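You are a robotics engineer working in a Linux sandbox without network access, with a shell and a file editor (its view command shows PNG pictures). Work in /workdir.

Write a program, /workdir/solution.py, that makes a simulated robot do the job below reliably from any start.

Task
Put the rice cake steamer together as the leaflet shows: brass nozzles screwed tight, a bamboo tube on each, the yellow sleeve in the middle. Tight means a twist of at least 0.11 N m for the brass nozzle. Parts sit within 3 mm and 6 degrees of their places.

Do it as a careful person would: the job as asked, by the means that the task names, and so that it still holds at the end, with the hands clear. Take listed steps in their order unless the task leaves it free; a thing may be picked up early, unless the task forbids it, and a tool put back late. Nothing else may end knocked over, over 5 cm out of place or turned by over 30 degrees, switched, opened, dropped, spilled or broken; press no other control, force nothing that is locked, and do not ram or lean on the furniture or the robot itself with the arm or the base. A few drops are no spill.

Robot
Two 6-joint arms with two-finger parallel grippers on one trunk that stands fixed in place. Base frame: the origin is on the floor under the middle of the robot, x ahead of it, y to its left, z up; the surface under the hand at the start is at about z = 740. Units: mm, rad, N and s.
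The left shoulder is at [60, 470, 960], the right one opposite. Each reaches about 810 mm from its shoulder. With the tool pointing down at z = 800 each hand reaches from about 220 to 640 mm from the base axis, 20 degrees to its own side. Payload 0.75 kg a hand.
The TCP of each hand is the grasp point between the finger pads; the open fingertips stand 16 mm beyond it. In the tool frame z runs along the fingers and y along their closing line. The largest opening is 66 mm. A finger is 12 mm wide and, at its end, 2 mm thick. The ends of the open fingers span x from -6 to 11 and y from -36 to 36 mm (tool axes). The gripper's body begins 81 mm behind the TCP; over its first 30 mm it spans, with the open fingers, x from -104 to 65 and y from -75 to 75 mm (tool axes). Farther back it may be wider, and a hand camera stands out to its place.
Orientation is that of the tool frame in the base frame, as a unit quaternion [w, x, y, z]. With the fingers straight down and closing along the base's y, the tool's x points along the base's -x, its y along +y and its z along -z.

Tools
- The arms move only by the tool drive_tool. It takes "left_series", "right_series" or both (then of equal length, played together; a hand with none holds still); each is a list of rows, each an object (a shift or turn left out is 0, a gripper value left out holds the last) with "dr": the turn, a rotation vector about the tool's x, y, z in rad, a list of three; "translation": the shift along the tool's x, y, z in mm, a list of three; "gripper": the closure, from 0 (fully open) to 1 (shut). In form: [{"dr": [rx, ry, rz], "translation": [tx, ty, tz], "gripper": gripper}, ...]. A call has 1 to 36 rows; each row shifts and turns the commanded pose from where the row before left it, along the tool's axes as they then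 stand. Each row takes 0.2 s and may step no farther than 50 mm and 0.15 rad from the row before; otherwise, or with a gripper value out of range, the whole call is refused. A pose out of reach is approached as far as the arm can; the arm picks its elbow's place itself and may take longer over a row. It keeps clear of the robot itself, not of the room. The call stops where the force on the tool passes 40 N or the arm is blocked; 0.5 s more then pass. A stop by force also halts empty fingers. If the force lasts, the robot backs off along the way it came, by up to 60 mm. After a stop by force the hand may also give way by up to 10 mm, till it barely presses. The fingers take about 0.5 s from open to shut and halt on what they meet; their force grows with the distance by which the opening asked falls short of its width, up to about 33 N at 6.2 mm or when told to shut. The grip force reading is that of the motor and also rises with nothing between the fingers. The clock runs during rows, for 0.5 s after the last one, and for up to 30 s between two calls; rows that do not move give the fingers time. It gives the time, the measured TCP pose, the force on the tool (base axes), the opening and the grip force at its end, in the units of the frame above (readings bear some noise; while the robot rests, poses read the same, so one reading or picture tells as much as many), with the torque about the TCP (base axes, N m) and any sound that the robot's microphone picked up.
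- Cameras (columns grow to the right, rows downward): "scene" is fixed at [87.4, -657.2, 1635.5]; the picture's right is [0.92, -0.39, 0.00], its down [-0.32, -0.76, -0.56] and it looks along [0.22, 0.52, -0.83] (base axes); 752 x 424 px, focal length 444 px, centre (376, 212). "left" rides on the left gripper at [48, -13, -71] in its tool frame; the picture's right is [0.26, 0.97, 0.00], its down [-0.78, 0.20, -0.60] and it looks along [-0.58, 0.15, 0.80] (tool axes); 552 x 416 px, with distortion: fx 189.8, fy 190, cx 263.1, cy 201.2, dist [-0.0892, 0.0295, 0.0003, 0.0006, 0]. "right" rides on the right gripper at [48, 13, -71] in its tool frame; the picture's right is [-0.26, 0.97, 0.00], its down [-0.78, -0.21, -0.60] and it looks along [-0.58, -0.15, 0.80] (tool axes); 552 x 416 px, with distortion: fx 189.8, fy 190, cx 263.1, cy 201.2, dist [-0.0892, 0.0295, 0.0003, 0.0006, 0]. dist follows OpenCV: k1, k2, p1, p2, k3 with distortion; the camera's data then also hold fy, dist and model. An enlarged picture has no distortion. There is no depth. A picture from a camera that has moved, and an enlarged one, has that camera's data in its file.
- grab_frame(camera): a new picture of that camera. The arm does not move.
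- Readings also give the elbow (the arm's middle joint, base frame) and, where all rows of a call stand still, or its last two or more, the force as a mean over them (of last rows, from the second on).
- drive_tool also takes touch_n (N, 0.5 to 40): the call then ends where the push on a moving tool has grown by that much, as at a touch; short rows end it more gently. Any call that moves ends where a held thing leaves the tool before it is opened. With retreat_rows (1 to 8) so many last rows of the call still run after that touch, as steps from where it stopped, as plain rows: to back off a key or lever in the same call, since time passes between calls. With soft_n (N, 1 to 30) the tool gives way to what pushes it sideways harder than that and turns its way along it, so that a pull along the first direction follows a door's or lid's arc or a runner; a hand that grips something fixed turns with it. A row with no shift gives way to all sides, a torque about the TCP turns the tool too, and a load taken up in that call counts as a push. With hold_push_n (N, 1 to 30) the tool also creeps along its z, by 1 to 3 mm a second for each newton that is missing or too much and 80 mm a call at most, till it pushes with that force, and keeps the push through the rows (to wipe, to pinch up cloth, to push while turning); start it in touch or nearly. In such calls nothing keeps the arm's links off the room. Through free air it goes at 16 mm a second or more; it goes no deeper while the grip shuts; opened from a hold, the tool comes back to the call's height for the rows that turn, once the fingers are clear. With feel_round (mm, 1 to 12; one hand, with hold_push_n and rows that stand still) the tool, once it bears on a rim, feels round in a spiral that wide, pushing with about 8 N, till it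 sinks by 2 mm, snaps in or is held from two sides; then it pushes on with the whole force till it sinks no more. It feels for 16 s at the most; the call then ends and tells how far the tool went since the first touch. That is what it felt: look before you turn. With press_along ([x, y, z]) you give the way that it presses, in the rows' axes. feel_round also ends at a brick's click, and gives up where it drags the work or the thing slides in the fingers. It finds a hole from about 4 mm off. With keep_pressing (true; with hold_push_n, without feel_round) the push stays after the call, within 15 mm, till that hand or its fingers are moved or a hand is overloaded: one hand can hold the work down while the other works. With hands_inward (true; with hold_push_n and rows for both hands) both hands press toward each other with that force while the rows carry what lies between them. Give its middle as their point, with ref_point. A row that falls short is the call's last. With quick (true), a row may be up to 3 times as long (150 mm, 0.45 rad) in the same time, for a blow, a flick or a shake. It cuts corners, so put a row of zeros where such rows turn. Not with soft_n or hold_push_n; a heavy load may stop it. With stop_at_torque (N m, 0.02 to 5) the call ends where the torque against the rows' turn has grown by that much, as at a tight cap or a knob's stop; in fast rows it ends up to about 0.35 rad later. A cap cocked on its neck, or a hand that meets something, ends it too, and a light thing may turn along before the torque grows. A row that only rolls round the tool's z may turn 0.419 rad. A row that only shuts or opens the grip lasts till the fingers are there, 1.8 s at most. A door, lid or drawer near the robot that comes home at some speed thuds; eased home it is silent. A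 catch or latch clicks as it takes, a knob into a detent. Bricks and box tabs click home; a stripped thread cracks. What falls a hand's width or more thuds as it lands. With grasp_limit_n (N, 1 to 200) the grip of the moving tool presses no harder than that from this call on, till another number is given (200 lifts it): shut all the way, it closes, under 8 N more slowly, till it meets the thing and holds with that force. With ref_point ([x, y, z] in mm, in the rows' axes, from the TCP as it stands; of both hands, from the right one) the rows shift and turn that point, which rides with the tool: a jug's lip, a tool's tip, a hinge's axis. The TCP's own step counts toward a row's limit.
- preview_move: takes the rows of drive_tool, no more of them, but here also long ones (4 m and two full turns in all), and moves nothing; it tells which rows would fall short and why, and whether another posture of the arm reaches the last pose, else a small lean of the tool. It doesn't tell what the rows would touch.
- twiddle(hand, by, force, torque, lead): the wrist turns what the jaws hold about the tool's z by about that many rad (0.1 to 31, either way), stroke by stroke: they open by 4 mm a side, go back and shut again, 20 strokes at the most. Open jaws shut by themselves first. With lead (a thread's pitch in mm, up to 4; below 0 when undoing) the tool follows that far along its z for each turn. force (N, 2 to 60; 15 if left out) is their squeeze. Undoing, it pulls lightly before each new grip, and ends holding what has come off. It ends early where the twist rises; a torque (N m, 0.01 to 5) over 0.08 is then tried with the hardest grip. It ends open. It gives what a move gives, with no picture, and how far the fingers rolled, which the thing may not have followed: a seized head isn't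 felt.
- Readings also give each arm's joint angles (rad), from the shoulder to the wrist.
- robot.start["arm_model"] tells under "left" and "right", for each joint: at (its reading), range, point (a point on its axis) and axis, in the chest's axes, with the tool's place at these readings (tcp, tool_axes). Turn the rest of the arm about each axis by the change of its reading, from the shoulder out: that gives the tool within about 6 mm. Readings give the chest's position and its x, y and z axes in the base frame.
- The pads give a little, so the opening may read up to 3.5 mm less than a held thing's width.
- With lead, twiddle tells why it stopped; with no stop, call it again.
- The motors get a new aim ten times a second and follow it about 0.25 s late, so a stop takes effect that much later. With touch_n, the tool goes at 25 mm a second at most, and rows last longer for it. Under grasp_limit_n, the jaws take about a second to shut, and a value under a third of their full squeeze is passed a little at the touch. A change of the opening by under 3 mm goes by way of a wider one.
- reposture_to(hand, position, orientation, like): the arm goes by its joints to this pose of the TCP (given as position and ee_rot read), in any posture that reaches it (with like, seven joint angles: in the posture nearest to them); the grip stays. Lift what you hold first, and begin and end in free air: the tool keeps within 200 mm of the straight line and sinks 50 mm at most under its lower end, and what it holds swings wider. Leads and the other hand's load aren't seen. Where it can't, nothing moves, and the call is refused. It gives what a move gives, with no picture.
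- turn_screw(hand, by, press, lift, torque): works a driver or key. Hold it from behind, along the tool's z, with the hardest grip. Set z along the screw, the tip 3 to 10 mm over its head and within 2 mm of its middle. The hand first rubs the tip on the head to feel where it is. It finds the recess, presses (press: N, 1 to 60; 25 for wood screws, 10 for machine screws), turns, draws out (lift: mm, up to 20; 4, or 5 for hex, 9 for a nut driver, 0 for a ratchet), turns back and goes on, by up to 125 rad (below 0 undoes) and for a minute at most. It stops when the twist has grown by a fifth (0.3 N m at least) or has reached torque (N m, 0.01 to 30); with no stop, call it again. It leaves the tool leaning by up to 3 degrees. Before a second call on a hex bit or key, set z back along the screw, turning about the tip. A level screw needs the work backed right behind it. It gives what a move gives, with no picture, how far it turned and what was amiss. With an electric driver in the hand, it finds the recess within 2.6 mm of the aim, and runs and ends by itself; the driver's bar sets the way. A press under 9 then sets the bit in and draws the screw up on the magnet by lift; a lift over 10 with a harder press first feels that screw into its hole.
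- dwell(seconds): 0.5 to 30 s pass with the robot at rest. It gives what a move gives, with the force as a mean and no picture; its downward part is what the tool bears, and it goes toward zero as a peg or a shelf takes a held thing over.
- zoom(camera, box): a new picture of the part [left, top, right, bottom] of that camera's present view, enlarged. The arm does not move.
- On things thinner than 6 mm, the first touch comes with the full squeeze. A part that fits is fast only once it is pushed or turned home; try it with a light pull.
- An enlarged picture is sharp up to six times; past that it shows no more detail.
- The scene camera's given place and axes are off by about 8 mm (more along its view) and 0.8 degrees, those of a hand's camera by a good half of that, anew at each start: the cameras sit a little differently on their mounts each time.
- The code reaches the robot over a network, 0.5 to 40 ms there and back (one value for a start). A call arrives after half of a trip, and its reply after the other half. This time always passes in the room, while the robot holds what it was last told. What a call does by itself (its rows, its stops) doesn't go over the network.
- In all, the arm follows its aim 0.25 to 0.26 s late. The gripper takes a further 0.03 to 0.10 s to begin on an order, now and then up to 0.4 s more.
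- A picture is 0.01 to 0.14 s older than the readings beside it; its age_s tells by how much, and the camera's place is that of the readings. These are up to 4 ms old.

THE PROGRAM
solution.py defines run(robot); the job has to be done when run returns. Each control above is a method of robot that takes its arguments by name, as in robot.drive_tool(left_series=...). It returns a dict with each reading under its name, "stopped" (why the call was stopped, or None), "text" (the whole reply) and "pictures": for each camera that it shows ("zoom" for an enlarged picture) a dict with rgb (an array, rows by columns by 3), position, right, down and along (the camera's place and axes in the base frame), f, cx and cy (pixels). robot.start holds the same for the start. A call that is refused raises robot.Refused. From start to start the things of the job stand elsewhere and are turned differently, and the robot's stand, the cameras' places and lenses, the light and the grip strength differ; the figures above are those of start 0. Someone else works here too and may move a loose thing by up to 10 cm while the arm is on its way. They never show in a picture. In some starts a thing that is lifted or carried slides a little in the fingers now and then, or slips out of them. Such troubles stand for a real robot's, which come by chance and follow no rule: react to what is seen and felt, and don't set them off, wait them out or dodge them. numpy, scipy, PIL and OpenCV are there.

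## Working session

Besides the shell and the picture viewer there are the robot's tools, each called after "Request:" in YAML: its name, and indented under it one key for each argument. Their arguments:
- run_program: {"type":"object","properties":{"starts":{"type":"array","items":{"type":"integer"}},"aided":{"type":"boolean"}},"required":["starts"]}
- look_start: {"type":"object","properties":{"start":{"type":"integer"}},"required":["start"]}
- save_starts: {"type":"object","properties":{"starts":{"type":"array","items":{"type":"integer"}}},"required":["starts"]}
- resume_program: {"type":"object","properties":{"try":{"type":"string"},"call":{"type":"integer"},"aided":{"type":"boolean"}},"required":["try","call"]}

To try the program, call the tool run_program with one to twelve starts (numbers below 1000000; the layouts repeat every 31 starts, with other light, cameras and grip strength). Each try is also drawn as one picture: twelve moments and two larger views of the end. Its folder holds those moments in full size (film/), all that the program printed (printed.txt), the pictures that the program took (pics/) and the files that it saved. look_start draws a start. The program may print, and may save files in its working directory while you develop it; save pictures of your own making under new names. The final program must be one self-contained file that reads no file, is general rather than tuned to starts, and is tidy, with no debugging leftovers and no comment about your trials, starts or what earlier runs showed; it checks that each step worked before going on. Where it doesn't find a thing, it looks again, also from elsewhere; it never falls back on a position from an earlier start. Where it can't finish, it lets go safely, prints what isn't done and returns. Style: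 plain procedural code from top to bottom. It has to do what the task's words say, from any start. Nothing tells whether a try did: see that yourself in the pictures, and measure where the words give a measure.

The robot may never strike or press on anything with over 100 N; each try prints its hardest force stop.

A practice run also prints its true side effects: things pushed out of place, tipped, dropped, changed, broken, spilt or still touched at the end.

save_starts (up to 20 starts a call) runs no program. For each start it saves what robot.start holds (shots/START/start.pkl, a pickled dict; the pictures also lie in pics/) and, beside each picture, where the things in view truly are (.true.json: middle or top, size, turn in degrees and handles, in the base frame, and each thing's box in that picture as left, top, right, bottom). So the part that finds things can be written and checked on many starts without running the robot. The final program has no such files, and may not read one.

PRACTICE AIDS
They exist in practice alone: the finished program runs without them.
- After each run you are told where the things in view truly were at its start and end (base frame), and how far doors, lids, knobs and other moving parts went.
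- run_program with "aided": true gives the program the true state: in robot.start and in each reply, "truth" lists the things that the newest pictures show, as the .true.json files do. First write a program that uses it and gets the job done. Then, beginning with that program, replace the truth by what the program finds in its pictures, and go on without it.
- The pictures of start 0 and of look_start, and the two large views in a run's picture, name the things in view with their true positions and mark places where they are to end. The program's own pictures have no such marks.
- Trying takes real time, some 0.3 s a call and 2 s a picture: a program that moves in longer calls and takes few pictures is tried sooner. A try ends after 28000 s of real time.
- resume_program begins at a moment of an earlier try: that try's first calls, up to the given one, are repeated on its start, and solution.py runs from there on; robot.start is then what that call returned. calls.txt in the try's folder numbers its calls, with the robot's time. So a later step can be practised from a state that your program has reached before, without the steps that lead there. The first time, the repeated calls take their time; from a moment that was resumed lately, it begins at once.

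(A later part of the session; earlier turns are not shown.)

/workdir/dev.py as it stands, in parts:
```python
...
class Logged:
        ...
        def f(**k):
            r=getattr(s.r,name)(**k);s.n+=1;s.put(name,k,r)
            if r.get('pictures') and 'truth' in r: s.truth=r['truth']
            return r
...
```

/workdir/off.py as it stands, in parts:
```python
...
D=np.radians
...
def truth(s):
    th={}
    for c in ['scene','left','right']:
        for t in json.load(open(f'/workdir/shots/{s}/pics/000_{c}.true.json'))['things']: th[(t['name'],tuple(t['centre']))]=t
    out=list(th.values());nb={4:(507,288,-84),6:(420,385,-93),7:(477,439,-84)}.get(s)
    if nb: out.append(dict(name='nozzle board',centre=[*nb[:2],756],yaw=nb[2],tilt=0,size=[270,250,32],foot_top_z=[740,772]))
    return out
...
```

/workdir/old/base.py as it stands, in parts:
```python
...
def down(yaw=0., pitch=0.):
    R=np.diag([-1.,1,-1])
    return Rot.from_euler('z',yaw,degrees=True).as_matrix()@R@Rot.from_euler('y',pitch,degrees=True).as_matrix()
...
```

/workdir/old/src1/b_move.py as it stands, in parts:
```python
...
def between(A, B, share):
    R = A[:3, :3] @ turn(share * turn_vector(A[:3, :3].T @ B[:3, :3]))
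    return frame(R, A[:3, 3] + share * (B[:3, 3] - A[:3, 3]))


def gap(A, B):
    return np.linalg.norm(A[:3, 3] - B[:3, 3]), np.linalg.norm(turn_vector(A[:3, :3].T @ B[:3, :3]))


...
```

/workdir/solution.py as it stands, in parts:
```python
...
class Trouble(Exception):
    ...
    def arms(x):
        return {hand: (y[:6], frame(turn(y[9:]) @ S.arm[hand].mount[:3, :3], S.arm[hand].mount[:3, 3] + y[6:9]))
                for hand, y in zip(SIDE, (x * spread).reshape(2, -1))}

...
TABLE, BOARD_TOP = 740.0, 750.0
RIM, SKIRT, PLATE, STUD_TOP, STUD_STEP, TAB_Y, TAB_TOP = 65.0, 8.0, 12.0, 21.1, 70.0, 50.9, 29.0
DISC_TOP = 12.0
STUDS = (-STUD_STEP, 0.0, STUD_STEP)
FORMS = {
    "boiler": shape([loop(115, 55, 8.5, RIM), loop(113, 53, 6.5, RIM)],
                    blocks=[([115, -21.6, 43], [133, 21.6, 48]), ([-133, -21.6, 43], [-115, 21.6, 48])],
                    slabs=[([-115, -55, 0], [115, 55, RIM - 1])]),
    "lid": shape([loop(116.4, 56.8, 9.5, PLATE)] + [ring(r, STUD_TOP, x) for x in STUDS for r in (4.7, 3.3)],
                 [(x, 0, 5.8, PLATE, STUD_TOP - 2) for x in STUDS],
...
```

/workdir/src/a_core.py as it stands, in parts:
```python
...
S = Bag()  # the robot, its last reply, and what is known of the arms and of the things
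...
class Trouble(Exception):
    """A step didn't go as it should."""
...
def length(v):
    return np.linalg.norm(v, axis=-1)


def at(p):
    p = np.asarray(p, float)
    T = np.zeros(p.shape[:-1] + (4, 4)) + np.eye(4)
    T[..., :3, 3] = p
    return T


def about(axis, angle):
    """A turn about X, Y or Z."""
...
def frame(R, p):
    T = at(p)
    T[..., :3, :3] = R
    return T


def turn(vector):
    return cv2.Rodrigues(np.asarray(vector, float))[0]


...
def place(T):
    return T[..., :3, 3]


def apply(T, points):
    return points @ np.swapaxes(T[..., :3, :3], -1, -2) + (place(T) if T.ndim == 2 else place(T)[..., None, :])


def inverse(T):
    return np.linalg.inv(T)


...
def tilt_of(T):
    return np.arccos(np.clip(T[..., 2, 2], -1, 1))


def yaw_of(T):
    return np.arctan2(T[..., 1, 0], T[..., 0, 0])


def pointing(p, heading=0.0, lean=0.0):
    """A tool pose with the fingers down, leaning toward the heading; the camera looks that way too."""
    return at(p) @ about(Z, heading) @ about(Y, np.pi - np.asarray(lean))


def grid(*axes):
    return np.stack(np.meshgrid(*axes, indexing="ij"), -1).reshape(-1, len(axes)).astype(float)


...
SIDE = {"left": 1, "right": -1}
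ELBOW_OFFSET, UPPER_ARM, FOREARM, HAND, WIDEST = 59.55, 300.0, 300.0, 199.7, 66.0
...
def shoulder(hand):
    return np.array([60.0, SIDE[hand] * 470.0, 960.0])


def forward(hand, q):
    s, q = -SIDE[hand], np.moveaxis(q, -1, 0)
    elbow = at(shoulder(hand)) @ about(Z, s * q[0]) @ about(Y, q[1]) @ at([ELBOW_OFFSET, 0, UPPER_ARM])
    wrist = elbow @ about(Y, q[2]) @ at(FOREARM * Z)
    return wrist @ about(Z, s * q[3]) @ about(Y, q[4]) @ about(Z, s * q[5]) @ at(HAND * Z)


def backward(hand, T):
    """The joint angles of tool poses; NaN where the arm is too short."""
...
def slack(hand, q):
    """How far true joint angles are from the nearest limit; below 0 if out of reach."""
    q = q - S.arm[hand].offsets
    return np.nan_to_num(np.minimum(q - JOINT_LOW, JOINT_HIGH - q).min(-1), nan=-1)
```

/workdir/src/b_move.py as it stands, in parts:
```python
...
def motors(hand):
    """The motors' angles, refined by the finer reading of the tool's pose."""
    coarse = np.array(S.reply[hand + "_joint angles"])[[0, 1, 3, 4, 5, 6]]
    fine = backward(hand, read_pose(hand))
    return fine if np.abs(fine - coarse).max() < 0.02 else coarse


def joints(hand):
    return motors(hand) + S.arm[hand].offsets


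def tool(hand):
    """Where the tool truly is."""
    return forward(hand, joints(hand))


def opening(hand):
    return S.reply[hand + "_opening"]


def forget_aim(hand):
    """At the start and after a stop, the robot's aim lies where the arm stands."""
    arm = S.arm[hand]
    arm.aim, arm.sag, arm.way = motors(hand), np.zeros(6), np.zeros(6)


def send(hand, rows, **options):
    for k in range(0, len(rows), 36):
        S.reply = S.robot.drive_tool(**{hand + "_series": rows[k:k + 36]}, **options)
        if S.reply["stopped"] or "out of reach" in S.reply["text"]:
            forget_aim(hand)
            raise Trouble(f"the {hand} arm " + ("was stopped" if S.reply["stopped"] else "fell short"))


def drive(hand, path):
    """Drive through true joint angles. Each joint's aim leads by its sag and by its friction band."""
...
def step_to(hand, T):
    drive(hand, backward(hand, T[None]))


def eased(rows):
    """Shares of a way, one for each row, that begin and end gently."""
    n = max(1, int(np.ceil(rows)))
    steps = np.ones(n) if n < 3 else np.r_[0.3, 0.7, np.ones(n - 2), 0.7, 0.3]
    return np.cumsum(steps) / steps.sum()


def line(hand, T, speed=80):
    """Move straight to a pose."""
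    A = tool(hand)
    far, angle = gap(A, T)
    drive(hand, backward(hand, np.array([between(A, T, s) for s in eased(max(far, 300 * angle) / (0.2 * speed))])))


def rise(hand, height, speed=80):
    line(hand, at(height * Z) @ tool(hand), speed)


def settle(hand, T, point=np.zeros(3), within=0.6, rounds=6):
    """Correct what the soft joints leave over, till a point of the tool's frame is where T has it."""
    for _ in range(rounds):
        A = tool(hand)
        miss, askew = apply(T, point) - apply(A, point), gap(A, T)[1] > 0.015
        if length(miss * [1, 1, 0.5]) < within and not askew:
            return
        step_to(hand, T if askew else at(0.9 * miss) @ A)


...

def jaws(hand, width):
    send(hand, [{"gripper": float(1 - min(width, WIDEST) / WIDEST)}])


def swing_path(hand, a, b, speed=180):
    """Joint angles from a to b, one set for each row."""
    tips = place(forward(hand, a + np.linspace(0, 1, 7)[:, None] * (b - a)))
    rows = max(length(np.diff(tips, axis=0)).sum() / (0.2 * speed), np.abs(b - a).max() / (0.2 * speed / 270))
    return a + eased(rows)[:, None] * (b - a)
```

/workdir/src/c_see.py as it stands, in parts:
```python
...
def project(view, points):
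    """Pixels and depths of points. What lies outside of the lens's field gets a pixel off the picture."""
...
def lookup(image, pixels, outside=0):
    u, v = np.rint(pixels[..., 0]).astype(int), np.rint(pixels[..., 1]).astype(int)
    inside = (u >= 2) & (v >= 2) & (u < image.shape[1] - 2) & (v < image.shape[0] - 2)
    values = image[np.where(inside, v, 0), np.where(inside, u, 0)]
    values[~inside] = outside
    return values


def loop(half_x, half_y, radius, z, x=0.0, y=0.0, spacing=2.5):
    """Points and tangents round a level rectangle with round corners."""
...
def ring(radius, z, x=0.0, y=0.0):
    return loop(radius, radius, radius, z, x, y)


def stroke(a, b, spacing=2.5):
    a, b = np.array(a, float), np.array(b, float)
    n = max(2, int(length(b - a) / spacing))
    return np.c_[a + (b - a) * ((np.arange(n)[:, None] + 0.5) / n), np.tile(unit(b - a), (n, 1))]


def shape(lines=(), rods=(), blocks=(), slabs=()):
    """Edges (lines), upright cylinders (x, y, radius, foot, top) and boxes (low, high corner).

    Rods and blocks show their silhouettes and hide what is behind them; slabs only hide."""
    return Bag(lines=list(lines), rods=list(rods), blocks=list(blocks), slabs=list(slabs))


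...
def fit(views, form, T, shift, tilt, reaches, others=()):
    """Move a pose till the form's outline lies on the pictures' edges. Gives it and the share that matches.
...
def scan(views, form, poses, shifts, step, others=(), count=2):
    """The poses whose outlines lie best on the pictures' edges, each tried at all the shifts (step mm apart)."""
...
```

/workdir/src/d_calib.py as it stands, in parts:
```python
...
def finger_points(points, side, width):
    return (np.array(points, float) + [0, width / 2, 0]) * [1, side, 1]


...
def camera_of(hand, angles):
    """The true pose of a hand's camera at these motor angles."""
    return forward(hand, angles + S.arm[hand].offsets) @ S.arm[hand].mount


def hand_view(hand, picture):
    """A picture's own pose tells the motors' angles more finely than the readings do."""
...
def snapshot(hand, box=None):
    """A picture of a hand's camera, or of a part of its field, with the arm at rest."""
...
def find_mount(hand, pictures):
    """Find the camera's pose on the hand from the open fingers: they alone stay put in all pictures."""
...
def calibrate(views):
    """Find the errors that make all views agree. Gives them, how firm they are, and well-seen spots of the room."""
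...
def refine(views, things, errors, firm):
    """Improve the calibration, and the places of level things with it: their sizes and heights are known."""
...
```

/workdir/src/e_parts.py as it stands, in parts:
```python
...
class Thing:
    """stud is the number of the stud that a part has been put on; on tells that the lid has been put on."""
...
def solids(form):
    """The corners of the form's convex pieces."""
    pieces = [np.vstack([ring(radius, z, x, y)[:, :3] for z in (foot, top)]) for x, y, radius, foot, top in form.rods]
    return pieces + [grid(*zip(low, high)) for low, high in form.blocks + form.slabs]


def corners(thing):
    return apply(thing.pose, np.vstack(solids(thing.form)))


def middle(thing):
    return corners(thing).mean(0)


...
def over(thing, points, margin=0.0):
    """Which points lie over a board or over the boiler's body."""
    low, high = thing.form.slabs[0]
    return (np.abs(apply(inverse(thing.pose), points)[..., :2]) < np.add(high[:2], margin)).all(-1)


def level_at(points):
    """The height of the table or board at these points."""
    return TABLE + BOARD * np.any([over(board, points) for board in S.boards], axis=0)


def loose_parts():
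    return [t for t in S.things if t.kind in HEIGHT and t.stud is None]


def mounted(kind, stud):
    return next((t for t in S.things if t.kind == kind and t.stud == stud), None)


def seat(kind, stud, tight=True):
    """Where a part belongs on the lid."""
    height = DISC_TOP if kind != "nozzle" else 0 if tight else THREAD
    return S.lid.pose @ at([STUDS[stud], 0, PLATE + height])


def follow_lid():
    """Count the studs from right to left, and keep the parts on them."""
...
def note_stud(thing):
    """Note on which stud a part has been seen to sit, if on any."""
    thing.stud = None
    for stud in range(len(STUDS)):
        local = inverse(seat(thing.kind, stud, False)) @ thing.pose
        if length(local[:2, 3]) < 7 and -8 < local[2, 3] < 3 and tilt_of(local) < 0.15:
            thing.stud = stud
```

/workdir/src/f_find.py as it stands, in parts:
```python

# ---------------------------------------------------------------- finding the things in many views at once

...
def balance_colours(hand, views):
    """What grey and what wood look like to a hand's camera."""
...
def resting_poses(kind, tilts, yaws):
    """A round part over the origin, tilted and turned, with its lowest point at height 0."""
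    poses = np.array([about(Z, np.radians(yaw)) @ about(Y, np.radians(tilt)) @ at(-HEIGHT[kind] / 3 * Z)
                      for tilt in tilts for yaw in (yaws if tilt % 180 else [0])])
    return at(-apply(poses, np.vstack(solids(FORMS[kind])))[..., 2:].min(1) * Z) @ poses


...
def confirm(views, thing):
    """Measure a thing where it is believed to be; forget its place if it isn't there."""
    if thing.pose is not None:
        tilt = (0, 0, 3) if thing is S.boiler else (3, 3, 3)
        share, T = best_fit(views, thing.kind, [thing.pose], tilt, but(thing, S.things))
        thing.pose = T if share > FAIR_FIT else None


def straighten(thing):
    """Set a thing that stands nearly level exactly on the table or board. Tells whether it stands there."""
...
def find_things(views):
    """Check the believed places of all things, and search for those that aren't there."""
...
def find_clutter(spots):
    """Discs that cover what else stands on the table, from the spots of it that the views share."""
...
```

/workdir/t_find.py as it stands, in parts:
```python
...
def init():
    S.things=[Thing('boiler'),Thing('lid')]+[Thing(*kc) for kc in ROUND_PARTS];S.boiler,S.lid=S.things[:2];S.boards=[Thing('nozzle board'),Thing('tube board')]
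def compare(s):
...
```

```bash
cd /workdir; cat > src/g_room.py <<'E'


# ---------------------------------------------------------------- room for the hand, on maps of height

FINE, MAP_CORNER, MAP_SIZE = 2.0, np.array([-100, -900]), (900, 520)
FINGER_MARGINS, BODY_MARGINS, TRAVEL_MARGIN = np.array([3, 6, 10, 16]), np.array([8, 11, 15, 22]), 22
CROWDING = np.array([np.inf, 4.0, 1.6, 0.5, 0.0])  # the cost of a pose, by the number of margins that it keeps
# A finger's sections in the tool's axes: z, x from, x to, y from, y to; y counts from half of the opening.
FINGER = np.array([(-72, -32, 10, 7, 30), (-55, -32, 24, 7, 30), (-30, -19, 16.5, 5, 22.5), (16, -2, 7.5, 0, 2.5)])


def skin(low, high):
    points = grid(*[np.linspace(a, b, int((b - a) / 15) + 2) for a, b in zip(low, high)])
    return points[((points == low) | (points == high)).any(1)]


BODY = np.vstack([skin((-32, -75, -100), (10, 75, -72)), skin((42, -26, -90), (66, 26, -66)),
                  skin((-104, -22, -130), (-55, 22, -93))] + [ring(42, z)[::8, :3] for z in range(-230, -90, 20)])


def finger_cloud(width):
    z = np.r_[16, 12, 7:-73:-7]
    x0, x1, y0, y1 = (np.interp(z, FINGER[:, 0], column) for column in FINGER.T[1:])
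    points = np.vstack([np.c_[x, y, z] for x, y in ((x0, y0), (x1, y0), (x0, y1), (x1, y1), ((x0 + x1) / 2, y1))])
    return np.vstack([finger_points(points, side, width) for side in (1, -1)])


def thing_cloud(thing):
    points = np.vstack([thing.form.lines[0][::2, :3]] + [piece[::3] for piece in solids(thing.form)])
    return np.vstack([points * [1, 1, share] for share in (0, 0.33, 0.67, 1)])


def height_map(things, margins):
    """For each margin: the greatest height within that distance."""
    heights = np.full(MAP_SIZE, TABLE, np.float32)
    pieces = S.clutter + [apply(t.pose, piece) for t in but(None, things + S.boards) for piece in solids(t.form)]
    for piece in sorted(pieces, key=lambda piece: piece[:, 2].max()):
        cells = np.rint((piece[:, :2] - MAP_CORNER) / FINE).astype(np.int32)
        cv2.fillConvexPoly(heights, cv2.convexHull(cells), piece[:, 2].max())
    discs = [cv2.getStructuringElement(cv2.MORPH_ELLIPSE, (2 * int(np.ceil(m / FINE)) + 1,) * 2) for m in margins]
    return np.dstack([cv2.dilate(heights, disc) for disc in discs])


def headroom(heights, poses, cloud):
    """For each pose and margin: how far the cloud stays over the map."""
    points = apply(poses, cloud)
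    return (points[..., 2:] - lookup(heights, (points[..., :2] - MAP_CORNER) / FINE, TABLE)).min(-2)


def surroundings(things, between_fingers=None):
    return height_map(but(between_fingers, things), FINGER_MARGINS), height_map(things, BODY_MARGINS)


def strain(hand, poses):
    """The cost of reaching each series of poses; infinite where the arm can't."""
    q = backward(hand, poses)
    least = np.where((np.abs(np.diff(q, axis=-2)) > 1.2).any((-1, -2)), -1, slack(hand, q).min(-1))
    return np.where(least > 0.04, 2.5 * np.clip(1 - least / 0.25, 0, 1), np.inf)


def awkwardness(hand, poses, width, around, lift):
    """The cost of tool poses that the hand comes down to from lift mm above."""
    cost = strain(hand, at(np.linspace(0, lift, 4)[:, None] * Z) @ poses[:, None])
    cost[np.abs(poses[:, 2, 1]) > 0.4] = np.inf
    fine = np.isfinite(cost)
    if fine.any():
        kept = headroom(around[0], poses[fine], finger_cloud(width)) > 1.5
        kept &= headroom(around[1], poses[fine], BODY) > 0.6 * BODY_MARGINS
        cost[fine] += CROWDING[kept.sum(1)] + 2 * np.abs(poses[fine, 2, 1])
    return cost


def route(hand, A, B, heights, cloud):
    """The lowest clear way from A to B: up, across by the joints, and down. Gives its two corners' joint angles."""
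    def clear(q):
        return headroom(heights, forward(hand, q), cloud)[:, 0] > 16

    ends = []
    for T in (A, B):
        q = backward(hand, at(np.arange(0, 280, 14)[:, None] * Z) @ T)
        q = q[np.cumprod(slack(hand, q) > -0.04) > 0]
        ends.append(q[clear(q)])
    for i, j in sorted(np.ndindex(len(ends[0]), len(ends[1])), key=lambda pair: sum(pair) + max(pair)):
        if clear(np.linspace(ends[0][i], ends[1][j], 36)).all():
            return ends[0][i], ends[1][j]
    return None


def hand_cloud(width, held=None, hold=None):
    return np.vstack([finger_cloud(width), BODY] + ([apply(hold, thing_cloud(held))] if held else []))


def travel(hand, T):
    """Take the hand, with what it holds, over all things to a pose."""
    heights = height_map(but(S.held, S.things), [TRAVEL_MARGIN])
    tops = route(hand, tool(hand), T, heights, hand_cloud(opening(hand), S.held, S.hold))
    if tops is None:
        raise Trouble(f"the {hand} hand has no clear way")
    if gap(tool(hand), forward(hand, tops[0]))[0] > 1:
        line(hand, forward(hand, tops[0]))
    drive(hand, swing_path(hand, joints(hand), tops[1], 130 if S.held else 180))
    if gap(T, forward(hand, tops[1]))[0] > 1:
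        line(hand, T)


def park(hand):
    T = pointing([250, SIDE[hand] * 470, 1050])
    if gap(tool(hand), T)[0] > 60:
        travel(hand, T)


def take_turn(hand):
    """One arm works at a time."""
    park("left" if hand == "right" else "right")
E
cat > src/h_plan.py <<'E'


# ---------------------------------------------------------------- choosing grips and places

# Where a thing is gripped (y and heights), how far beyond the TCP that point lies in the fingers (depths),
# the tool's leans in degrees with the best one first, and the thickness between the pads.
GRIPS = {
    "boiler": Bag(y=54, heights=(50,), depths=(8,), leans=(0, 12, 24, 35), size=2),
    "lid": Bag(y=TAB_Y, heights=(PLATE + 11,), depths=(8,), leans=(0, 10, 20, 30), size=7),
    "nozzle": Bag(y=0, heights=(24.5,), depths=(8,), leans=(0, 10, 20, 30, 60, 75, 90), size=18),
    "tube": Bag(y=0, heights=(88, 62), depths=(0, 7), leans=(35, 0, 15, 25, 45, 55, 65), size=28),
    "sleeve": Bag(y=0, heights=(40, 28), depths=(0, 7), leans=(40, 0, 15, 28, 50, 60), size=38),
}
ENTRY = {"lid": SKIRT, "nozzle": STUD_TOP - PLATE - THREAD, "tube": HEIGHT["nozzle"] - DISC_TOP, "sleeve": HEIGHT["tube"]}
HOVER, OPEN_WIDE, OPEN_NARROW = 14.0, 24.0, 16.0
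UPRIGHT_REACH, LEANING_REACH = 572.0, 650.0  # from a shoulder, with the tool straight down and with it leaning


def grips(kind, slides=(0,)):
    """Tool poses in a thing's frame, each with a cost."""
    g = GRIPS[kind]
    x, height, depth, lean, heading = grid(slides, g.heights, g.depths, g.leans, (0,) if kind in HEIGHT else (0, np.pi)).T
    poses = pointing(np.c_[x, 0 * x + g.y, height], heading, np.radians(lean)) @ at(-depth[:, None] * Z)
    return poses, np.abs(lean - g.leans[0]) / 20 + (height != g.heights[0]) + 0.4 * (depth != g.depths[0]) + np.abs(x) / 30


def alike(kind, T, flips=False):
    """All the poses that put a thing in the same place."""
    if kind not in HEIGHT:
        return T @ about(Z, np.array([0, np.pi]))
    T = at(place(T)) @ about(Z, np.arctan2(T[1, 2], T[0, 2])) @ about(Y, tilt_of(T))
    poses = T @ about(Z, np.radians(np.arange(0, 360, 10)))
    if kind != "nozzle" and flips and tilt_of(T) > 1:
        return np.vstack([poses, poses @ at(HEIGHT[kind] * Z) @ about(X, np.pi)])
    return poses


def costs(kind, poses, spare, around, lift, wanted=None):
    """The cost of holding a thing, for each hand, grip and pose of the thing."""
    tools = grips(kind)[0]
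    table = np.full((len(SIDE), len(tools), len(poses)), np.inf)
    for h, g in np.argwhere(np.ones(table.shape[:2]) if wanted is None else wanted):
        table[h, g] = awkwardness(list(SIDE)[h], poses @ tools[g], GRIPS[kind].size + spare, around, lift)
    return table


def pick_options(thing):
    others = but(thing, S.things)
    around, starts = surroundings(others), alike(thing.kind, thing.pose, True)
    table = costs(thing.kind, starts, OPEN_WIDE, around, 100) + grips(thing.kind)[1][:, None]
    return Bag(thing=thing, around=around, heights=height_map(others, [TRAVEL_MARGIN]), starts=starts, costs=table)


def best_way(picks, goals, put_costs, entry):
    """The cheapest pair of a pick and a put that the same grip joins by a clear route, or None."""
    thing, options = picks.thing, []
    tools = grips(thing.kind)[0]
    for h, g in np.argwhere(np.isfinite(picks.costs.min(2) + put_costs.min(2))):
        hand, total = list(SIDE)[h], picks.costs[h, g][:, None] + put_costs[h, g]
        turning = np.abs(backward(hand, picks.starts @ tools[g])[:, None] - backward(hand, goals @ tools[g]))
        total = total + 0.12 * np.nan_to_num(turning).sum(2)
        for i, j in zip(*np.unravel_index(np.argsort(total, None)[:12:4], total.shape)):
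            options.append(Bag(cost=total[i, j], hand=hand, thing=thing, grip=tools[g], start=picks.starts[i], goal=goals[j]))
    for way in sorted(options, key=lambda way: way.cost)[:15]:
        cloud = hand_cloud(GRIPS[thing.kind].size, thing, inverse(way.grip))
        above = at((entry + HOVER) * Z) @ way.goal @ way.grip
        if np.isfinite(way.cost) and route(way.hand, way.start @ way.grip, above, picks.heights, cloud):
            return way
    return None


def mounting(thing, stud):
    """Where a thing is to go, on what, and the costs of putting it there. A sleeve may be let go on the way down."""
    kind = thing.kind
    under = {"lid": S.boiler, "nozzle": S.lid, "tube": mounted("nozzle", stud), "sleeve": mounted("tube", stud)}[kind]
    goal = S.boiler.pose @ at((RIM - SKIRT) * Z) if kind == "lid" else seat(kind, stud, False)
    around = surroundings(but(thing, S.things), under if kind == "sleeve" else None)
    goals, tables = [], []
    for drop in (0, 12, 25, 40, 55, 70) if kind == "sleeve" else (0,):
        goals.append(alike(kind, at(drop * Z) @ goal))
        tables.append(costs(kind, goals[-1], OPEN_NARROW, around, ENTRY[kind] - drop + 30) + drop / 15)
    return Bag(under=under, seat=goal, goals=np.vstack(goals), costs=np.dstack(tables))


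def way_to_mount(picks, target):
    """way.entry is the height over the goal at which the thing meets what it goes on."""
    entry = ENTRY[picks.thing.kind]
    way = best_way(picks, target.goals, target.costs, np.minimum(entry, 40))
    if way:
        way.under, way.entry = target.under, entry - (way.goal - target.seat)[2, 3]
    return way


def on_table(points, margin):
    """Which points lie within the outline of all that stands on the table."""
    return np.array([cv2.pointPolygonTest(S.table, p[:2].tolist(), True) > margin for p in points])


def free_spots(thing, heights, keep_off):
    """Level spots with room round them, and their costs."""
    spots = grid(np.arange(240, 700, 15), np.arange(-600, 620, 15), [0])
    spots[:, 2] = level_at(spots)
    free = lookup(heights, (spots[:, :2] - MAP_CORNER) / FINE)[:, 0] < spots[:, 2] + 1
    free &= np.all([level_at(spots + p) == spots[:, 2] for p in ring(26, 0)[::6, :3]], axis=0)
    for T in keep_off:
        free &= ~over(Bag(form=FORMS["boiler"], pose=T), spots, 60)
    spots = spots[free][on_table(spots[free], 30)]
    taken = np.vstack([apply(t.pose, thing_cloud(t)) for t in but(thing, S.things)])[::5, :2]
    room = np.array([length(taken - p[:2]).min() for p in spots])
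    cost = length(spots - place(thing.pose)) / 150 + np.clip(85 - room, 0, None) / 12
    return spots[room > 38], cost[room > 38]


def standing(kind, spot):
    """Poses to set a part down in, with their costs. A nozzle also drops onto its foot from a slant."""
    tilts = (0, 38) if kind == "nozzle" else (0,)
    poses = at(spot + 0.5 * Z) @ resting_poses(kind, tilts, range(0, 360, 10))
    poses = np.vstack([alike(kind, poses[0]), poses[1:] @ about(Z, np.pi)])
    return poses, 3 * (tilt_of(poses) > 0.1)


def way_aside(picks, keep_off=(), target=None):
    """A way to stand a part on a free spot; with a target, on one from which it can go on to there."""
    thing, best = picks.thing, None
    spots, spot_costs = free_spots(thing, picks.heights, keep_off)
    if target:
        spot_costs = spot_costs + length(spots - place(target.seat)) / 200
    wanted, tried = np.isfinite(picks.costs.min(2)), np.full((1, 3), np.inf)
    for k in np.argsort(spot_costs):
        if len(tried) > 60 or (best and best.cost < spot_costs[k] + picks.costs.min() + 2):
            break
        if length(tried - spots[k]).min() < 35:
            continue
        tried = np.vstack([tried, spots[k]])
        goals, extra = standing(thing.kind, spots[k])
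        way = best_way(picks, goals, costs(thing.kind, goals, OPEN_WIDE, picks.around, 100, wanted) + extra, 0)
        if way and target:
            onward = costs(thing.kind, goals[:36], OPEN_WIDE, picks.around, 100, np.isfinite(target.costs.min(2)))
            way.cost += (onward.min(2) + target.costs.min(2) + grips(thing.kind)[1]).min() / 2
        if way and way.cost + spot_costs[k] < (best.cost if best else np.inf):
            best = Bag(**{**vars(way), "cost": way.cost + spot_costs[k]}, under=None, entry=0)
    return best


def stud_reach(poses):
    """How far each stud of a boiler is from each shoulder."""
    studs = apply(poses, np.outer(STUDS, X))
    return np.stack([length((studs - shoulder(hand))[..., :2]) for hand in SIDE], -1)


def out_of_reach(poses):
    """By how much the studs of a boiler are too far for screwing from straight above."""
    return stud_reach(poses).min(-1).max(-1) - UPRIGHT_REACH


def drag_grips(thing, path):
    """Grips that can slide a boiler or a lid along a path, cheapest first."""
    tools, grip_costs = grips(thing.kind, (0, -35, 35, -70, 70) if thing is S.boiler else (0,))
    tools, grip_costs = np.vstack([tools, about(Z, np.pi) @ tools]), np.tile(grip_costs, 2)
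    stops = np.vstack([at(60 * Z) @ path[:1], path, at(40 * Z) @ path[-1:]])
    options = [Bag(hand=hand, thing=thing, start=thing.pose, grip=G, cost=cost) for hand in SIDE
               for G, cost in zip(tools, grip_costs + strain(hand, stops @ tools[:, None])) if np.isfinite(cost)]
    return sorted(options, key=lambda way: way.cost)


def way_to_drag(thing, path):
    around, options = surroundings(but(thing, S.things)), drag_grips(thing, path)
    for way in options:
        way.cost += awkwardness(way.hand, path @ way.grip, GRIPS[thing.kind].size + OPEN_WIDE, around, 0).max()
    return min((way for way in options if np.isfinite(way.cost)), key=lambda way: way.cost, default=None)


def slide_path(A, B):
    far, angle = gap(A, B)
    return np.array([between(A, B, share) for share in np.linspace(0, 1, int(far / 15 + angle / 0.12) + 2)])


def in_the_way(path):
    """The loose parts that the boiler would touch on a path, or would stand too near at its end."""
    def touches(part, T, margin):
        return (np.abs(apply(inverse(T), part)[..., :2]) < np.add((133, 55), margin)).all(-1).any()

    clouds = [(t, apply(t.pose, thing_cloud(t))[::4]) for t in loose_parts()]
    return [t for t, part in clouds if touches(part, path[len(path) // 4:], 12) or touches(part, path[-1], (12, 20))]


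def boiler_path():
    """The path to slide the boiler to where all studs can be screwed from above, or at least nearer to that."""
    rim, start = loop(115, 55, 8, 0, spacing=6)[::3, :3], S.boiler.pose
    x, y, yaw = grid(np.arange(280, 620, 8), np.arange(-260, 300, 8), np.radians(np.arange(0, 180, 10))).T
    turns = (yaw - yaw_of(start) + np.pi / 2) % np.pi - np.pi / 2
    poses = at(np.c_[x, y, 0 * x + TABLE]) @ about(Z, yaw_of(start) + turns)
    excess = out_of_reach(poses)
    cost = length(place(poses) - place(start)) / 150 + 0.3 * np.abs(turns) + np.abs(yaw - np.pi / 2)
    cost += 10 * (excess > 0) + np.clip(excess + 15, 0, None) / 15
    cost += np.clip(stud_reach(poses).max((-1, -2)) - LEANING_REACH, 0, None) / 30
    cost[(excess > out_of_reach(start) - 10) & (excess > 0)] = np.inf
    best, best_cost = None, np.inf
    for k in np.argsort(cost):
        if cost[k] >= best_cost:
            break
        footprint = apply(poses[k], rim)
        if any(over(board, footprint, 10).any() for board in S.boards) or not on_table(footprint[::4], -12).all():
            continue
        path = slide_path(start, poses[k])
        if any(over(board, apply(path[len(path) // 4:], rim), 5).any() for board in S.boards):
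            continue
        total = cost[k] + 1.5 * len(in_the_way(path))
        if total < best_cost:
            total += min((way.cost for way in drag_grips(S.boiler, path)), default=np.inf) / 2
        if total < best_cost:
            best, best_cost = path, total
    if best is None:
        raise Trouble("the boiler can't be brought within reach")
    return best


def viewpoint(things):
    """A hand and a pose of it from which the camera sees the first thing whole, and the others with it."""
    points = np.vstack([apply(t.pose, thing_cloud(t))[::5] for t in things])
    heading, lean, distance = grid(np.radians(np.arange(0, 360, 15)), np.radians((0, 12, 25)), (130, 160, 190)).T
    poses = pointing(middle(things[0]), heading, lean) @ at(-distance[:, None] * Z)
    clear = headroom(height_map(S.things, [TRAVEL_MARGIN]), poses, hand_cloud(WIDEST))[:, 0] > 20
    options = []
    for hand, arm in S.arm.items():
        pixels = project(arm.blank, apply(inverse(poses @ arm.mount), points))[0]
        cost = strain(hand, poses[:, None]) + distance / 60 + lean - 12 * lookup(arm.blank.usable, pixels, False).mean(1)
        cost += np.where(clear, 0, np.inf) + 0.15 * np.nan_to_num(np.abs(backward(hand, poses) - joints(hand))).sum(1)
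        options.append((cost.min(), hand, poses[cost.argmin()]))
    cost, hand, T = min(options, key=lambda option: option[0])
    if not np.isfinite(cost):
        raise Trouble(f"no camera gets a view of the {things[0]}")
    return hand, T
E
cat > src/i_act.py <<'E'


# ---------------------------------------------------------------- looking, picking and putting

def look(hand, things):
    """An enlarged view of these things."""
    blank = S.arm[hand].blank
    points = apply(inverse(camera_of(hand, motors(hand))), np.vstack([corners(t) for t in things]))
    size = np.array(blank.usable.shape[::-1], float)
    pixels = project(blank, points)[0].clip(0, size)
    half = size / 2 * np.clip(((np.ptp(pixels, axis=0) + 40) / size).max(), 0.2, 1)
    centre = np.clip((pixels.min(0) + pixels.max(0)) / 2, half, size - half)
    return hand_view(hand, snapshot(hand, np.r_[centre - half, centre + half]))


def measure(view, thing, shift, tilt, variants=np.eye(4)[None]):
    """Fit a thing to a close view. If it doesn't fit well, it is searched for nearby, also in turned variants."""
    others, reaches = but(thing, S.things), (5, 3, 2, 1.2, 0.8, 0.6)
    T, share = fit([view], thing.form, thing.pose, shift, tilt, reaches, others)
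    if share < 0.6:
        poses, across = at(place(thing.pose)) @ variants @ at(-place(thing.pose)) @ thing.pose, np.arange(-14, 15, 2)
        shifts = grid(across, across, across[1::2] if shift[2] > 2 else [0])
        for guess in scan([view], thing.form, poses, shifts, 2, others):
            T, share = max((T, share), fit([view], thing.form, guess, shift, tilt, reaches[1:], others), key=lambda f: f[1])
    if share < 0.42:
        raise Trouble(f"the {thing} isn't seen where it should be")
    thing.pose = T
    if thing is S.lid:
        follow_lid()


def measure_resting(view, thing):
    level = tilt_of(thing.pose) < 0.02 and thing.stud is None
    spin = 3 * (thing.kind not in HEIGHT or tilt_of(thing.pose) > 1)
    measure(view, thing, (4, 4, 1.5 if level else 2), (0, 0, spin) if level else (2, 2, spin))


def measure_held(hand, view):
    """The thing may have slid or swung between the pads."""
    S.held.pose = tool(hand) @ S.hold
    swings = np.array([frame(turn(angle * tool(hand)[:3, 1]), 0 * Z) for angle in np.radians(np.arange(-20, 21, 5))])
    measure(view, S.held, (3, 3, 3), (4, 4, 3 * (S.held is S.lid)), swings)
    S.hold = inverse(tool(hand)) @ nearest_alike(S.held, tool(hand) @ S.hold)


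def nearest_alike(thing, T):
    """The thing's pose, but for a half turn of the lid or the boiler that brings it nearer to T."""
    if thing.kind in HEIGHT:
        return thing.pose
    return min(alike(thing.kind, thing.pose), key=lambda pose: gap(pose, T)[1])


def hover_over(thing, T):
    """The tool pose T, raised till the fingertips are over the thing."""
    extra = 0 if thing.kind in HEIGHT else 20
    return at((corners(thing)[:, 2].max() + 16 + 12 + extra - T[2, 3]) * Z) @ T


def grasp(way):
    """Measure a thing from just above, and grip it. Tells whether it stood near enough to the plan for that."""
    hand, thing, size = way.hand, way.thing, GRIPS[way.thing.kind].size
    thing.pose = way.start
    take_turn(hand)
    jaws(hand, size + OPEN_WIDE)
    travel(hand, hover_over(thing, thing.pose @ way.grip))
    measure_resting(look(hand, [thing]), thing)
    start = nearest_alike(thing, way.start)
    if gap(start @ way.grip, way.start @ way.grip)[0] > 7:
        return False
    T = start @ way.grip
    settle(hand, hover_over(thing, T), within=2.5)
    line(hand, at(5 * Z) @ T, 50)
    settle(hand, T, within=0.9)
    jaws(hand, 0)
    if abs(opening(hand) - size + 1) > 3.5:
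        raise Trouble(f"the fingers didn't close on the {thing}")
    S.held, S.hold, S.taken_at = thing, inverse(T) @ start, T
    return True


def release(hand, spare):
    """Let go, and lift the fingers clear."""
    thing, S.held = S.held, None
    thing.pose = tool(hand) @ S.hold
    jaws(hand, GRIPS[thing.kind].size + spare)
    line(hand, hover_over(thing, tool(hand)), 60)


def lower(hand, goal, entry):
    """Lower the held thing along the goal's axis till it is there or stays put. Gives the height that is left."""
    def height():
        return apply(inverse(goal) @ tool(hand), place(S.hold))[2]

    settle(hand, goal @ at((entry + 3) * Z) @ inverse(S.hold), place(S.hold), 0.5)
    stalled = 0
    while height() > 0.6 and stalled < 6:
        before = height()
        step = np.clip(before - 3, 2.5, 2.5 if before > entry - 4 else 16)
        step_to(hand, goal @ at((before - min(step, before + 1)) * Z) @ inverse(S.hold))
        stalled = 0 if before - height() > 0.6 * step else stalled + step - before + height()
    return height()


def put(way):
    """Bring the held thing over its goal, measure both there, and lower it."""
    hand, thing, under, goal = way.hand, way.thing, way.under, way.goal
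    above = at((way.entry + HOVER) * Z)
    travel(hand, above @ goal @ inverse(S.hold))
    for _ in range(4):
        thing.pose = tool(hand) @ S.hold
        view = look(hand, [thing, under] if under else [thing])
        measure_held(hand, view)
        if under:
            before = under.pose
            measure_resting(view, under)
            goal = nearest_alike(under, before) @ inverse(before) @ goal
        if gap(S.hold, inverse(way.grip))[1] > 0.35:
            raise Trouble(f"the {thing} has swung in the fingers")
        settle(hand, above @ goal @ inverse(S.hold), place(S.hold), 2.5)
        if lower(hand, goal, way.entry) < min(4, 0.5 * way.entry if under else 4):
            settle(hand, goal @ inverse(S.hold), place(S.hold), 0.7, axes=(1, 1, 0))
            return
        line(hand, above @ goal @ inverse(S.hold), 50)
    raise Trouble(f"the {thing} doesn't go down into its place")


def carry(way):
    """Move a thing, and see that it has come to rest as it should."""
    hand, thing = way.hand, way.thing
    if not grasp(way):
        return
    thing.stud, S.lid_seen = None, S.lid_seen and not way.under
    put(way)
    release(hand, OPEN_NARROW if way.under else OPEN_WIDE)
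    if thing is S.lid:
        thing.on = True
        follow_lid()
        return
    if way.under:
        thing.pose = at((way.entry - ENTRY[thing.kind]) * Z) @ thing.pose
    else:
        thing.pose = at([*apply(thing.pose, 10 * Z)[:2], level_at(place(thing.pose))])
    measure(look(hand, [thing]), thing, (3, 3, 2), (2, 2, 0) if way.under else (0, 0, 0))
    if way.under:
        note_stud(thing)
        if thing.stud is None:
            raise Trouble(f"the {thing} doesn't sit on its stud")


def drag(way, path):
    """Slide the boiler or the lid on what it stands on."""
    hand, thing = way.hand, way.thing
    if not grasp(way):
        return
    rest_height = tool(hand)[2, 3]
    start, goal = tool(hand) @ S.hold, path[-1] if thing is S.boiler else None
    if goal is None:
        goal = path[-1] @ inverse(path[0]) @ start
    goal = at((start - goal)[2, 3] * Z) @ goal
    lift = at(6 * Z * (thing is S.boiler))
    far, angle = gap(start, goal)
    shares = eased((far + 150 * angle) / 9)
    S.taken_at = None
    drive(hand, backward(hand, np.array([lift @ between(start, goal, share) @ inverse(S.hold) for share in shares])))
    settle(hand, goal @ inverse(S.hold), place(S.hold), 0.7 if thing is S.lid else 2.5)
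    release(hand, OPEN_NARROW)
    thing.pose = at((start - thing.pose)[2, 3] * Z) @ at(place(thing.pose)) @ about(Z, yaw_of(thing.pose))
    if thing is S.lid:
        S.lid_seen = False
        follow_lid()
    else:
        inspect([thing])


def inspect(things):
    """Measure the boiler, or the lid and the boiler, from well above."""
    hand, T = viewpoint(things)
    take_turn(hand)
    jaws(hand, WIDEST)
    travel(hand, T)
    view = look(hand, things)
    for thing in things:
        measure(view, thing, (4, 4, 1.5), (2, 2, 3) if thing is S.lid else (0, 0, 3), about(Z, np.radians((0, -4, 4, -8, 8))))


# ---------------------------------------------------------------- screwing

PITCH, STROKE, SPIGOT_GRIP = 1.5, 5.4, 31.5
WRIST_STIFFNESS = 7.3  # N m for each rad that the last joint lags behind its aim
TWIST_ENOUGH, TWIST_LEAST = 0.17, 0.135  # N m; the job asks for 0.11


def twist(hand):
    return SIDE[hand] * (motors(hand)[5] - S.arm[hand].aim[5]) * WRIST_STIFFNESS


def screw_stroke(hand, turned):
    """Turn the gripped nozzle through one stroke. Gives the turn so far, and whether it has come up tight."""
    idle, last, end = S.idle_twist, 0, turned + STROKE
    while turned < end - 0.01:
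        step = min(0.8 if turned < 4.6 * np.pi and last < 0.1 else 0.27, end - turned)
        roll(hand, step, step * PITCH / (2 * np.pi))
        turned, now = turned + step, twist(hand) - idle
        if now > TWIST_ENOUGH or min(now, last) > TWIST_LEAST:
            return turned, True
        last = now
    return turned, False


def screw(nozzle):
    """Screw a nozzle down by its spigot, stroke by stroke, till the twist shows that it is tight."""
    hand = min(SIDE, key=lambda hand: length(place(nozzle.pose) - shoulder(hand)))
    wrist = backward(hand, pointing(place(nozzle.pose) + SPIGOT_GRIP * Z))[5] - S.arm[hand].offsets[5]

    def pose(height):
        return pointing(apply(nozzle.pose, 24 * Z) + (height - 24) * Z, STROKE / 2 - SIDE[hand] * wrist)

    take_turn(hand)
    jaws(hand, 34)
    travel(hand, pose(SPIGOT_GRIP + 30))
    turned, S.lid_seen = 0, False
    for _ in range(8):
        measure(look(hand, [nozzle]), nozzle, (3, 3, 2), (2, 2, 0))
        line(hand, pose(SPIGOT_GRIP + 4), 40)
        settle(hand, pose(SPIGOT_GRIP), within=0.5)
        roll(hand, 0.1)
        S.idle_twist = twist(hand)
        jaws(hand, 0)
        if abs(opening(hand) - GRIPS["nozzle"].size + 1) > 3.5:
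            raise Trouble("the fingers didn't close on the nozzle")
        roll(hand, 0, 2.0)
        turned, tight = screw_stroke(hand, turned)
        jaws(hand, 34)
        rise(hand, 9, 40)
        roll(hand, SIDE[hand] * motors(hand)[5] - STROKE / 2)
        if tight:
            measure(look(hand, [nozzle]), nozzle, (3, 3, 2), (2, 2, 0))
            nozzle.tight = apply(inverse(S.lid.pose), place(nozzle.pose))[2] < PLATE + 2.2
            if nozzle.tight:
                return
    raise Trouble("a nozzle doesn't come up tight")
E
cat > src/j_main.py <<'E'


# ---------------------------------------------------------------- the job

# Poses of the left hand for looking over the table: x, y, z, heading and lean. The right hand mirrors them.
SURVEY = np.array([(250, 180, 1020, -20, 0), (340, 70, 960, -35, 0), (455, 30, 960, -25, 25), (470, 170, 990, 15, 20),
                   (570, 300, 960, -85, 5), (450, 330, 950, -20, 25), (470, 470, 960, 10, 20), (330, 480, 980, 25, 5),
                   (330, 330, 950, -50, 5), (250, 470, 1050, 0, 0)], float)
SLEEVES = ("green", "yellow", "red")  # from right to left


def survey_pictures(hand, number):
    """Pictures from all over the hand's side; each further survey takes them from somewhere else."""
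    take_turn(hand)
    jaws(hand, WIDEST)
    heights, pictures = height_map(S.things, [2 * TRAVEL_MARGIN]), []
    elsewhere = np.random.default_rng(number).uniform(-1, 1, SURVEY.shape) * (25, 35, 0, 25, 0) * (number > 0)
    for x, y, z, heading, lean in SURVEY + elsewhere:
        T = pointing([x, SIDE[hand] * y, z], np.radians(SIDE[hand] * heading), np.radians(lean))
        T = at(max(0, 30 - headroom(heights, T[None], hand_cloud(WIDEST)).min()) * Z) @ T
        if slack(hand, backward(hand, T)) > 0:
            travel(hand, T)
            pictures.append(snapshot(hand))
    return pictures


def survey(number):
    """Look over the whole table. The first survey that finds the things also calibrates the arms."""
    pictures = {hand: survey_pictures(hand, number) for hand in SIDE}
    first = S.table is None
    if first:
        for hand in SIDE:
            find_mount(hand, pictures[hand])
    views = [hand_view(hand, picture) for hand in SIDE for picture in pictures[hand]]
    if first:
        errors, firm, spots = calibrate(views)
        for hand, arm in S.arm.items():
            balance_colours(hand, views)
            view = next(v for v in views if v.hand == hand)
            arm.blank = Bag(camera=np.eye(4), f=view.f, centre=view.centre, lens=view.lens, usable=view.usable)
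    find_things(views)
    found = but(None, [S.boiler, S.lid] + S.boards + loose_parts())
    level = [thing for thing in found if straighten(thing)]
    if first:
        refine(views, level, errors, firm)
        for thing in found:
            if thing not in level:
                confirm(views, thing)
        S.clutter = find_clutter(spots)
        S.table = cv2.convexHull(np.vstack([corners(t)[:, :2] for t in level]).astype(np.float32))
    for thing in S.things:
        if thing.pose is None:
            raise Trouble(f"the {thing} isn't found")
    S.lid.on, S.lid_seen = lid_offset() < 15, False
    for thing in loose_parts():
        note_stud(thing)


def lid_offset():
    """How far the lid is from its place on the boiler, in mm; a degree of turn counts as a millimetre."""
    goal = S.boiler.pose @ at((RIM - SKIRT) * Z)
    local = inverse(goal) @ nearest_alike(S.lid, goal)
    return max(length(local[:2, 3]), abs(local[2, 3]) - 2, np.degrees(gap(local, np.eye(4))[1]))


def set_aside(thing, keep_off=(), target=None):
    """Stand a part somewhere else. If the hand can't get at it, its nearest neighbour goes first."""
    way = way_aside(pick_options(thing), keep_off, target) if thing.kind in HEIGHT else None
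    neighbours = sorted(but(thing, loose_parts()), key=lambda t: length(middle(t) - middle(thing)))
    for neighbour in neighbours[:3]:
        way = way or way_aside(pick_options(neighbour), [*keep_off, at(middle(thing)), at(middle(neighbour))])
    if not way:
        raise Trouble(f"no hand gets at the {thing}")
    carry(way)


def bring_boiler():
    path = boiler_path()
    blocking = in_the_way(path)
    way = None if blocking else way_to_drag(S.boiler, path)
    if way:
        drag(way, path)
    else:
        nearest_part = min(blocking or loose_parts(), key=lambda t: length(place(path) - middle(t)).min() - corners(t)[:, 2].max())
        set_aside(nearest_part, path)


def centre_lid():
    """Slide the lid to the middle of the boiler; one that sits askew is lifted and put on anew."""
    goal = min(alike("lid", S.boiler.pose @ at((RIM - SKIRT) * Z)), key=lambda T: gap(T, S.lid.pose)[1])
    path = slide_path(S.lid.pose, goal)
    if tilt_of(S.lid.pose) > 0.03 or lid_offset() > 12:
        return mount([(S.lid, None)])
    way = way_to_drag(S.lid, path)
    if not way:
        raise Trouble("no hand gets at the lid's tabs")
    drag(way, path)


def mount(choices):
    """Of these pairs of a thing and a stud, do the easiest. If none can be done at one go, prepare one."""
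    ways, target = [], None
    for thing, stud in choices:
        if target is None or thing.kind == "sleeve":
            target = mounting(thing, stud)
        ways.append(way_to_mount(pick_options(thing), target))
    if any(ways):
        carry(min((way for way in ways if way), key=lambda way: way.cost))
    else:
        set_aside(thing, [S.boiler.pose], target)


def next_step():
    """The leaflet's next step, as words and a function; None when all is done."""
    def bare(kind):
        return [stud for stud in range(len(STUDS)) if not mounted(kind, stud)]

    def loose(kind):
        return [t for t in loose_parts() if t.kind == kind]

    untightened = [t for t in S.things if t.kind == "nozzle" and t.stud is not None and not t.tight]
    if not S.lid.on and out_of_reach(S.boiler.pose) > 8:
        return "drawing the boiler within reach", bring_boiler
    if not S.lid.on:
        return "putting the lid on", lambda: mount([(S.lid, None)])
    if untightened:
        return "screwing a nozzle tight", lambda: screw(untightened[0])
    no_tubes = len(bare("tube")) == len(STUDS)
    if not S.lid_seen and (no_tubes or not bare("sleeve")):
        return "checking the lid", check_lid
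    if no_tubes and lid_offset() > (4 if bare("nozzle") else 1.5):
        return "centring the lid", centre_lid
    if bare("nozzle"):
        return "putting the nozzles on", lambda: mount([(t, bare("nozzle")[0]) for t in loose("nozzle")])
    if bare("tube"):
        return "putting the tubes on", lambda: mount([(t, bare("tube")[-1]) for t in loose("tube")])
    if bare("sleeve"):
        return "putting the sleeves on", lambda: mount([(t, SLEEVES.index(t.colour)) for t in loose("sleeve")])
    return None


def check_lid():
    inspect([S.lid, S.boiler])
    S.lid_seen = True


def let_go():
    """Set down what is held where it was taken, open the hands and lift them."""
    for hand in SIDE:
        if length(place(tool(hand)) - [250, SIDE[hand] * 470, 1050]) < 60:
            continue
        try:
            if S.held and S.taken_at is not None and opening(hand) > GRIPS[S.held.kind].size - 5:
                travel(hand, at(HOVER * Z) @ S.taken_at)
                lower(hand, S.taken_at @ S.hold, 0)
                S.held.pose = S.taken_at @ S.hold
        except (Trouble, S.robot.Refused) as trouble:
            print(f"While setting down the {S.held}: {trouble}.")
        S.held = None
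        try:
            jaws(hand, opening(hand) + OPEN_NARROW)
            park(hand)
        except (Trouble, S.robot.Refused) as trouble:
            print(f"While lifting the hand: {trouble}.")


def run(robot):
    S.robot, S.reply = robot, robot.start
    S.arm = {hand: Bag(offsets=np.zeros(6)) for hand in SIDE}
    S.boiler, S.lid, S.boards = Thing("boiler"), Thing("lid"), [Thing("nozzle board"), Thing("tube board")]
    S.things = [S.boiler, S.lid] + [Thing(kind, colour) for kind, colour in ROUND_PARTS]
    S.clutter, S.table, S.held, S.hold, S.lid_seen = [], None, None, None, False
    for hand in SIDE:
        forget_aim(hand)
    work(0)


def work(first):
    doing = "finding the things"
    for attempt in range(first, 10):
        try:
            survey(attempt)
            for _ in range(50):
                step = next_step()
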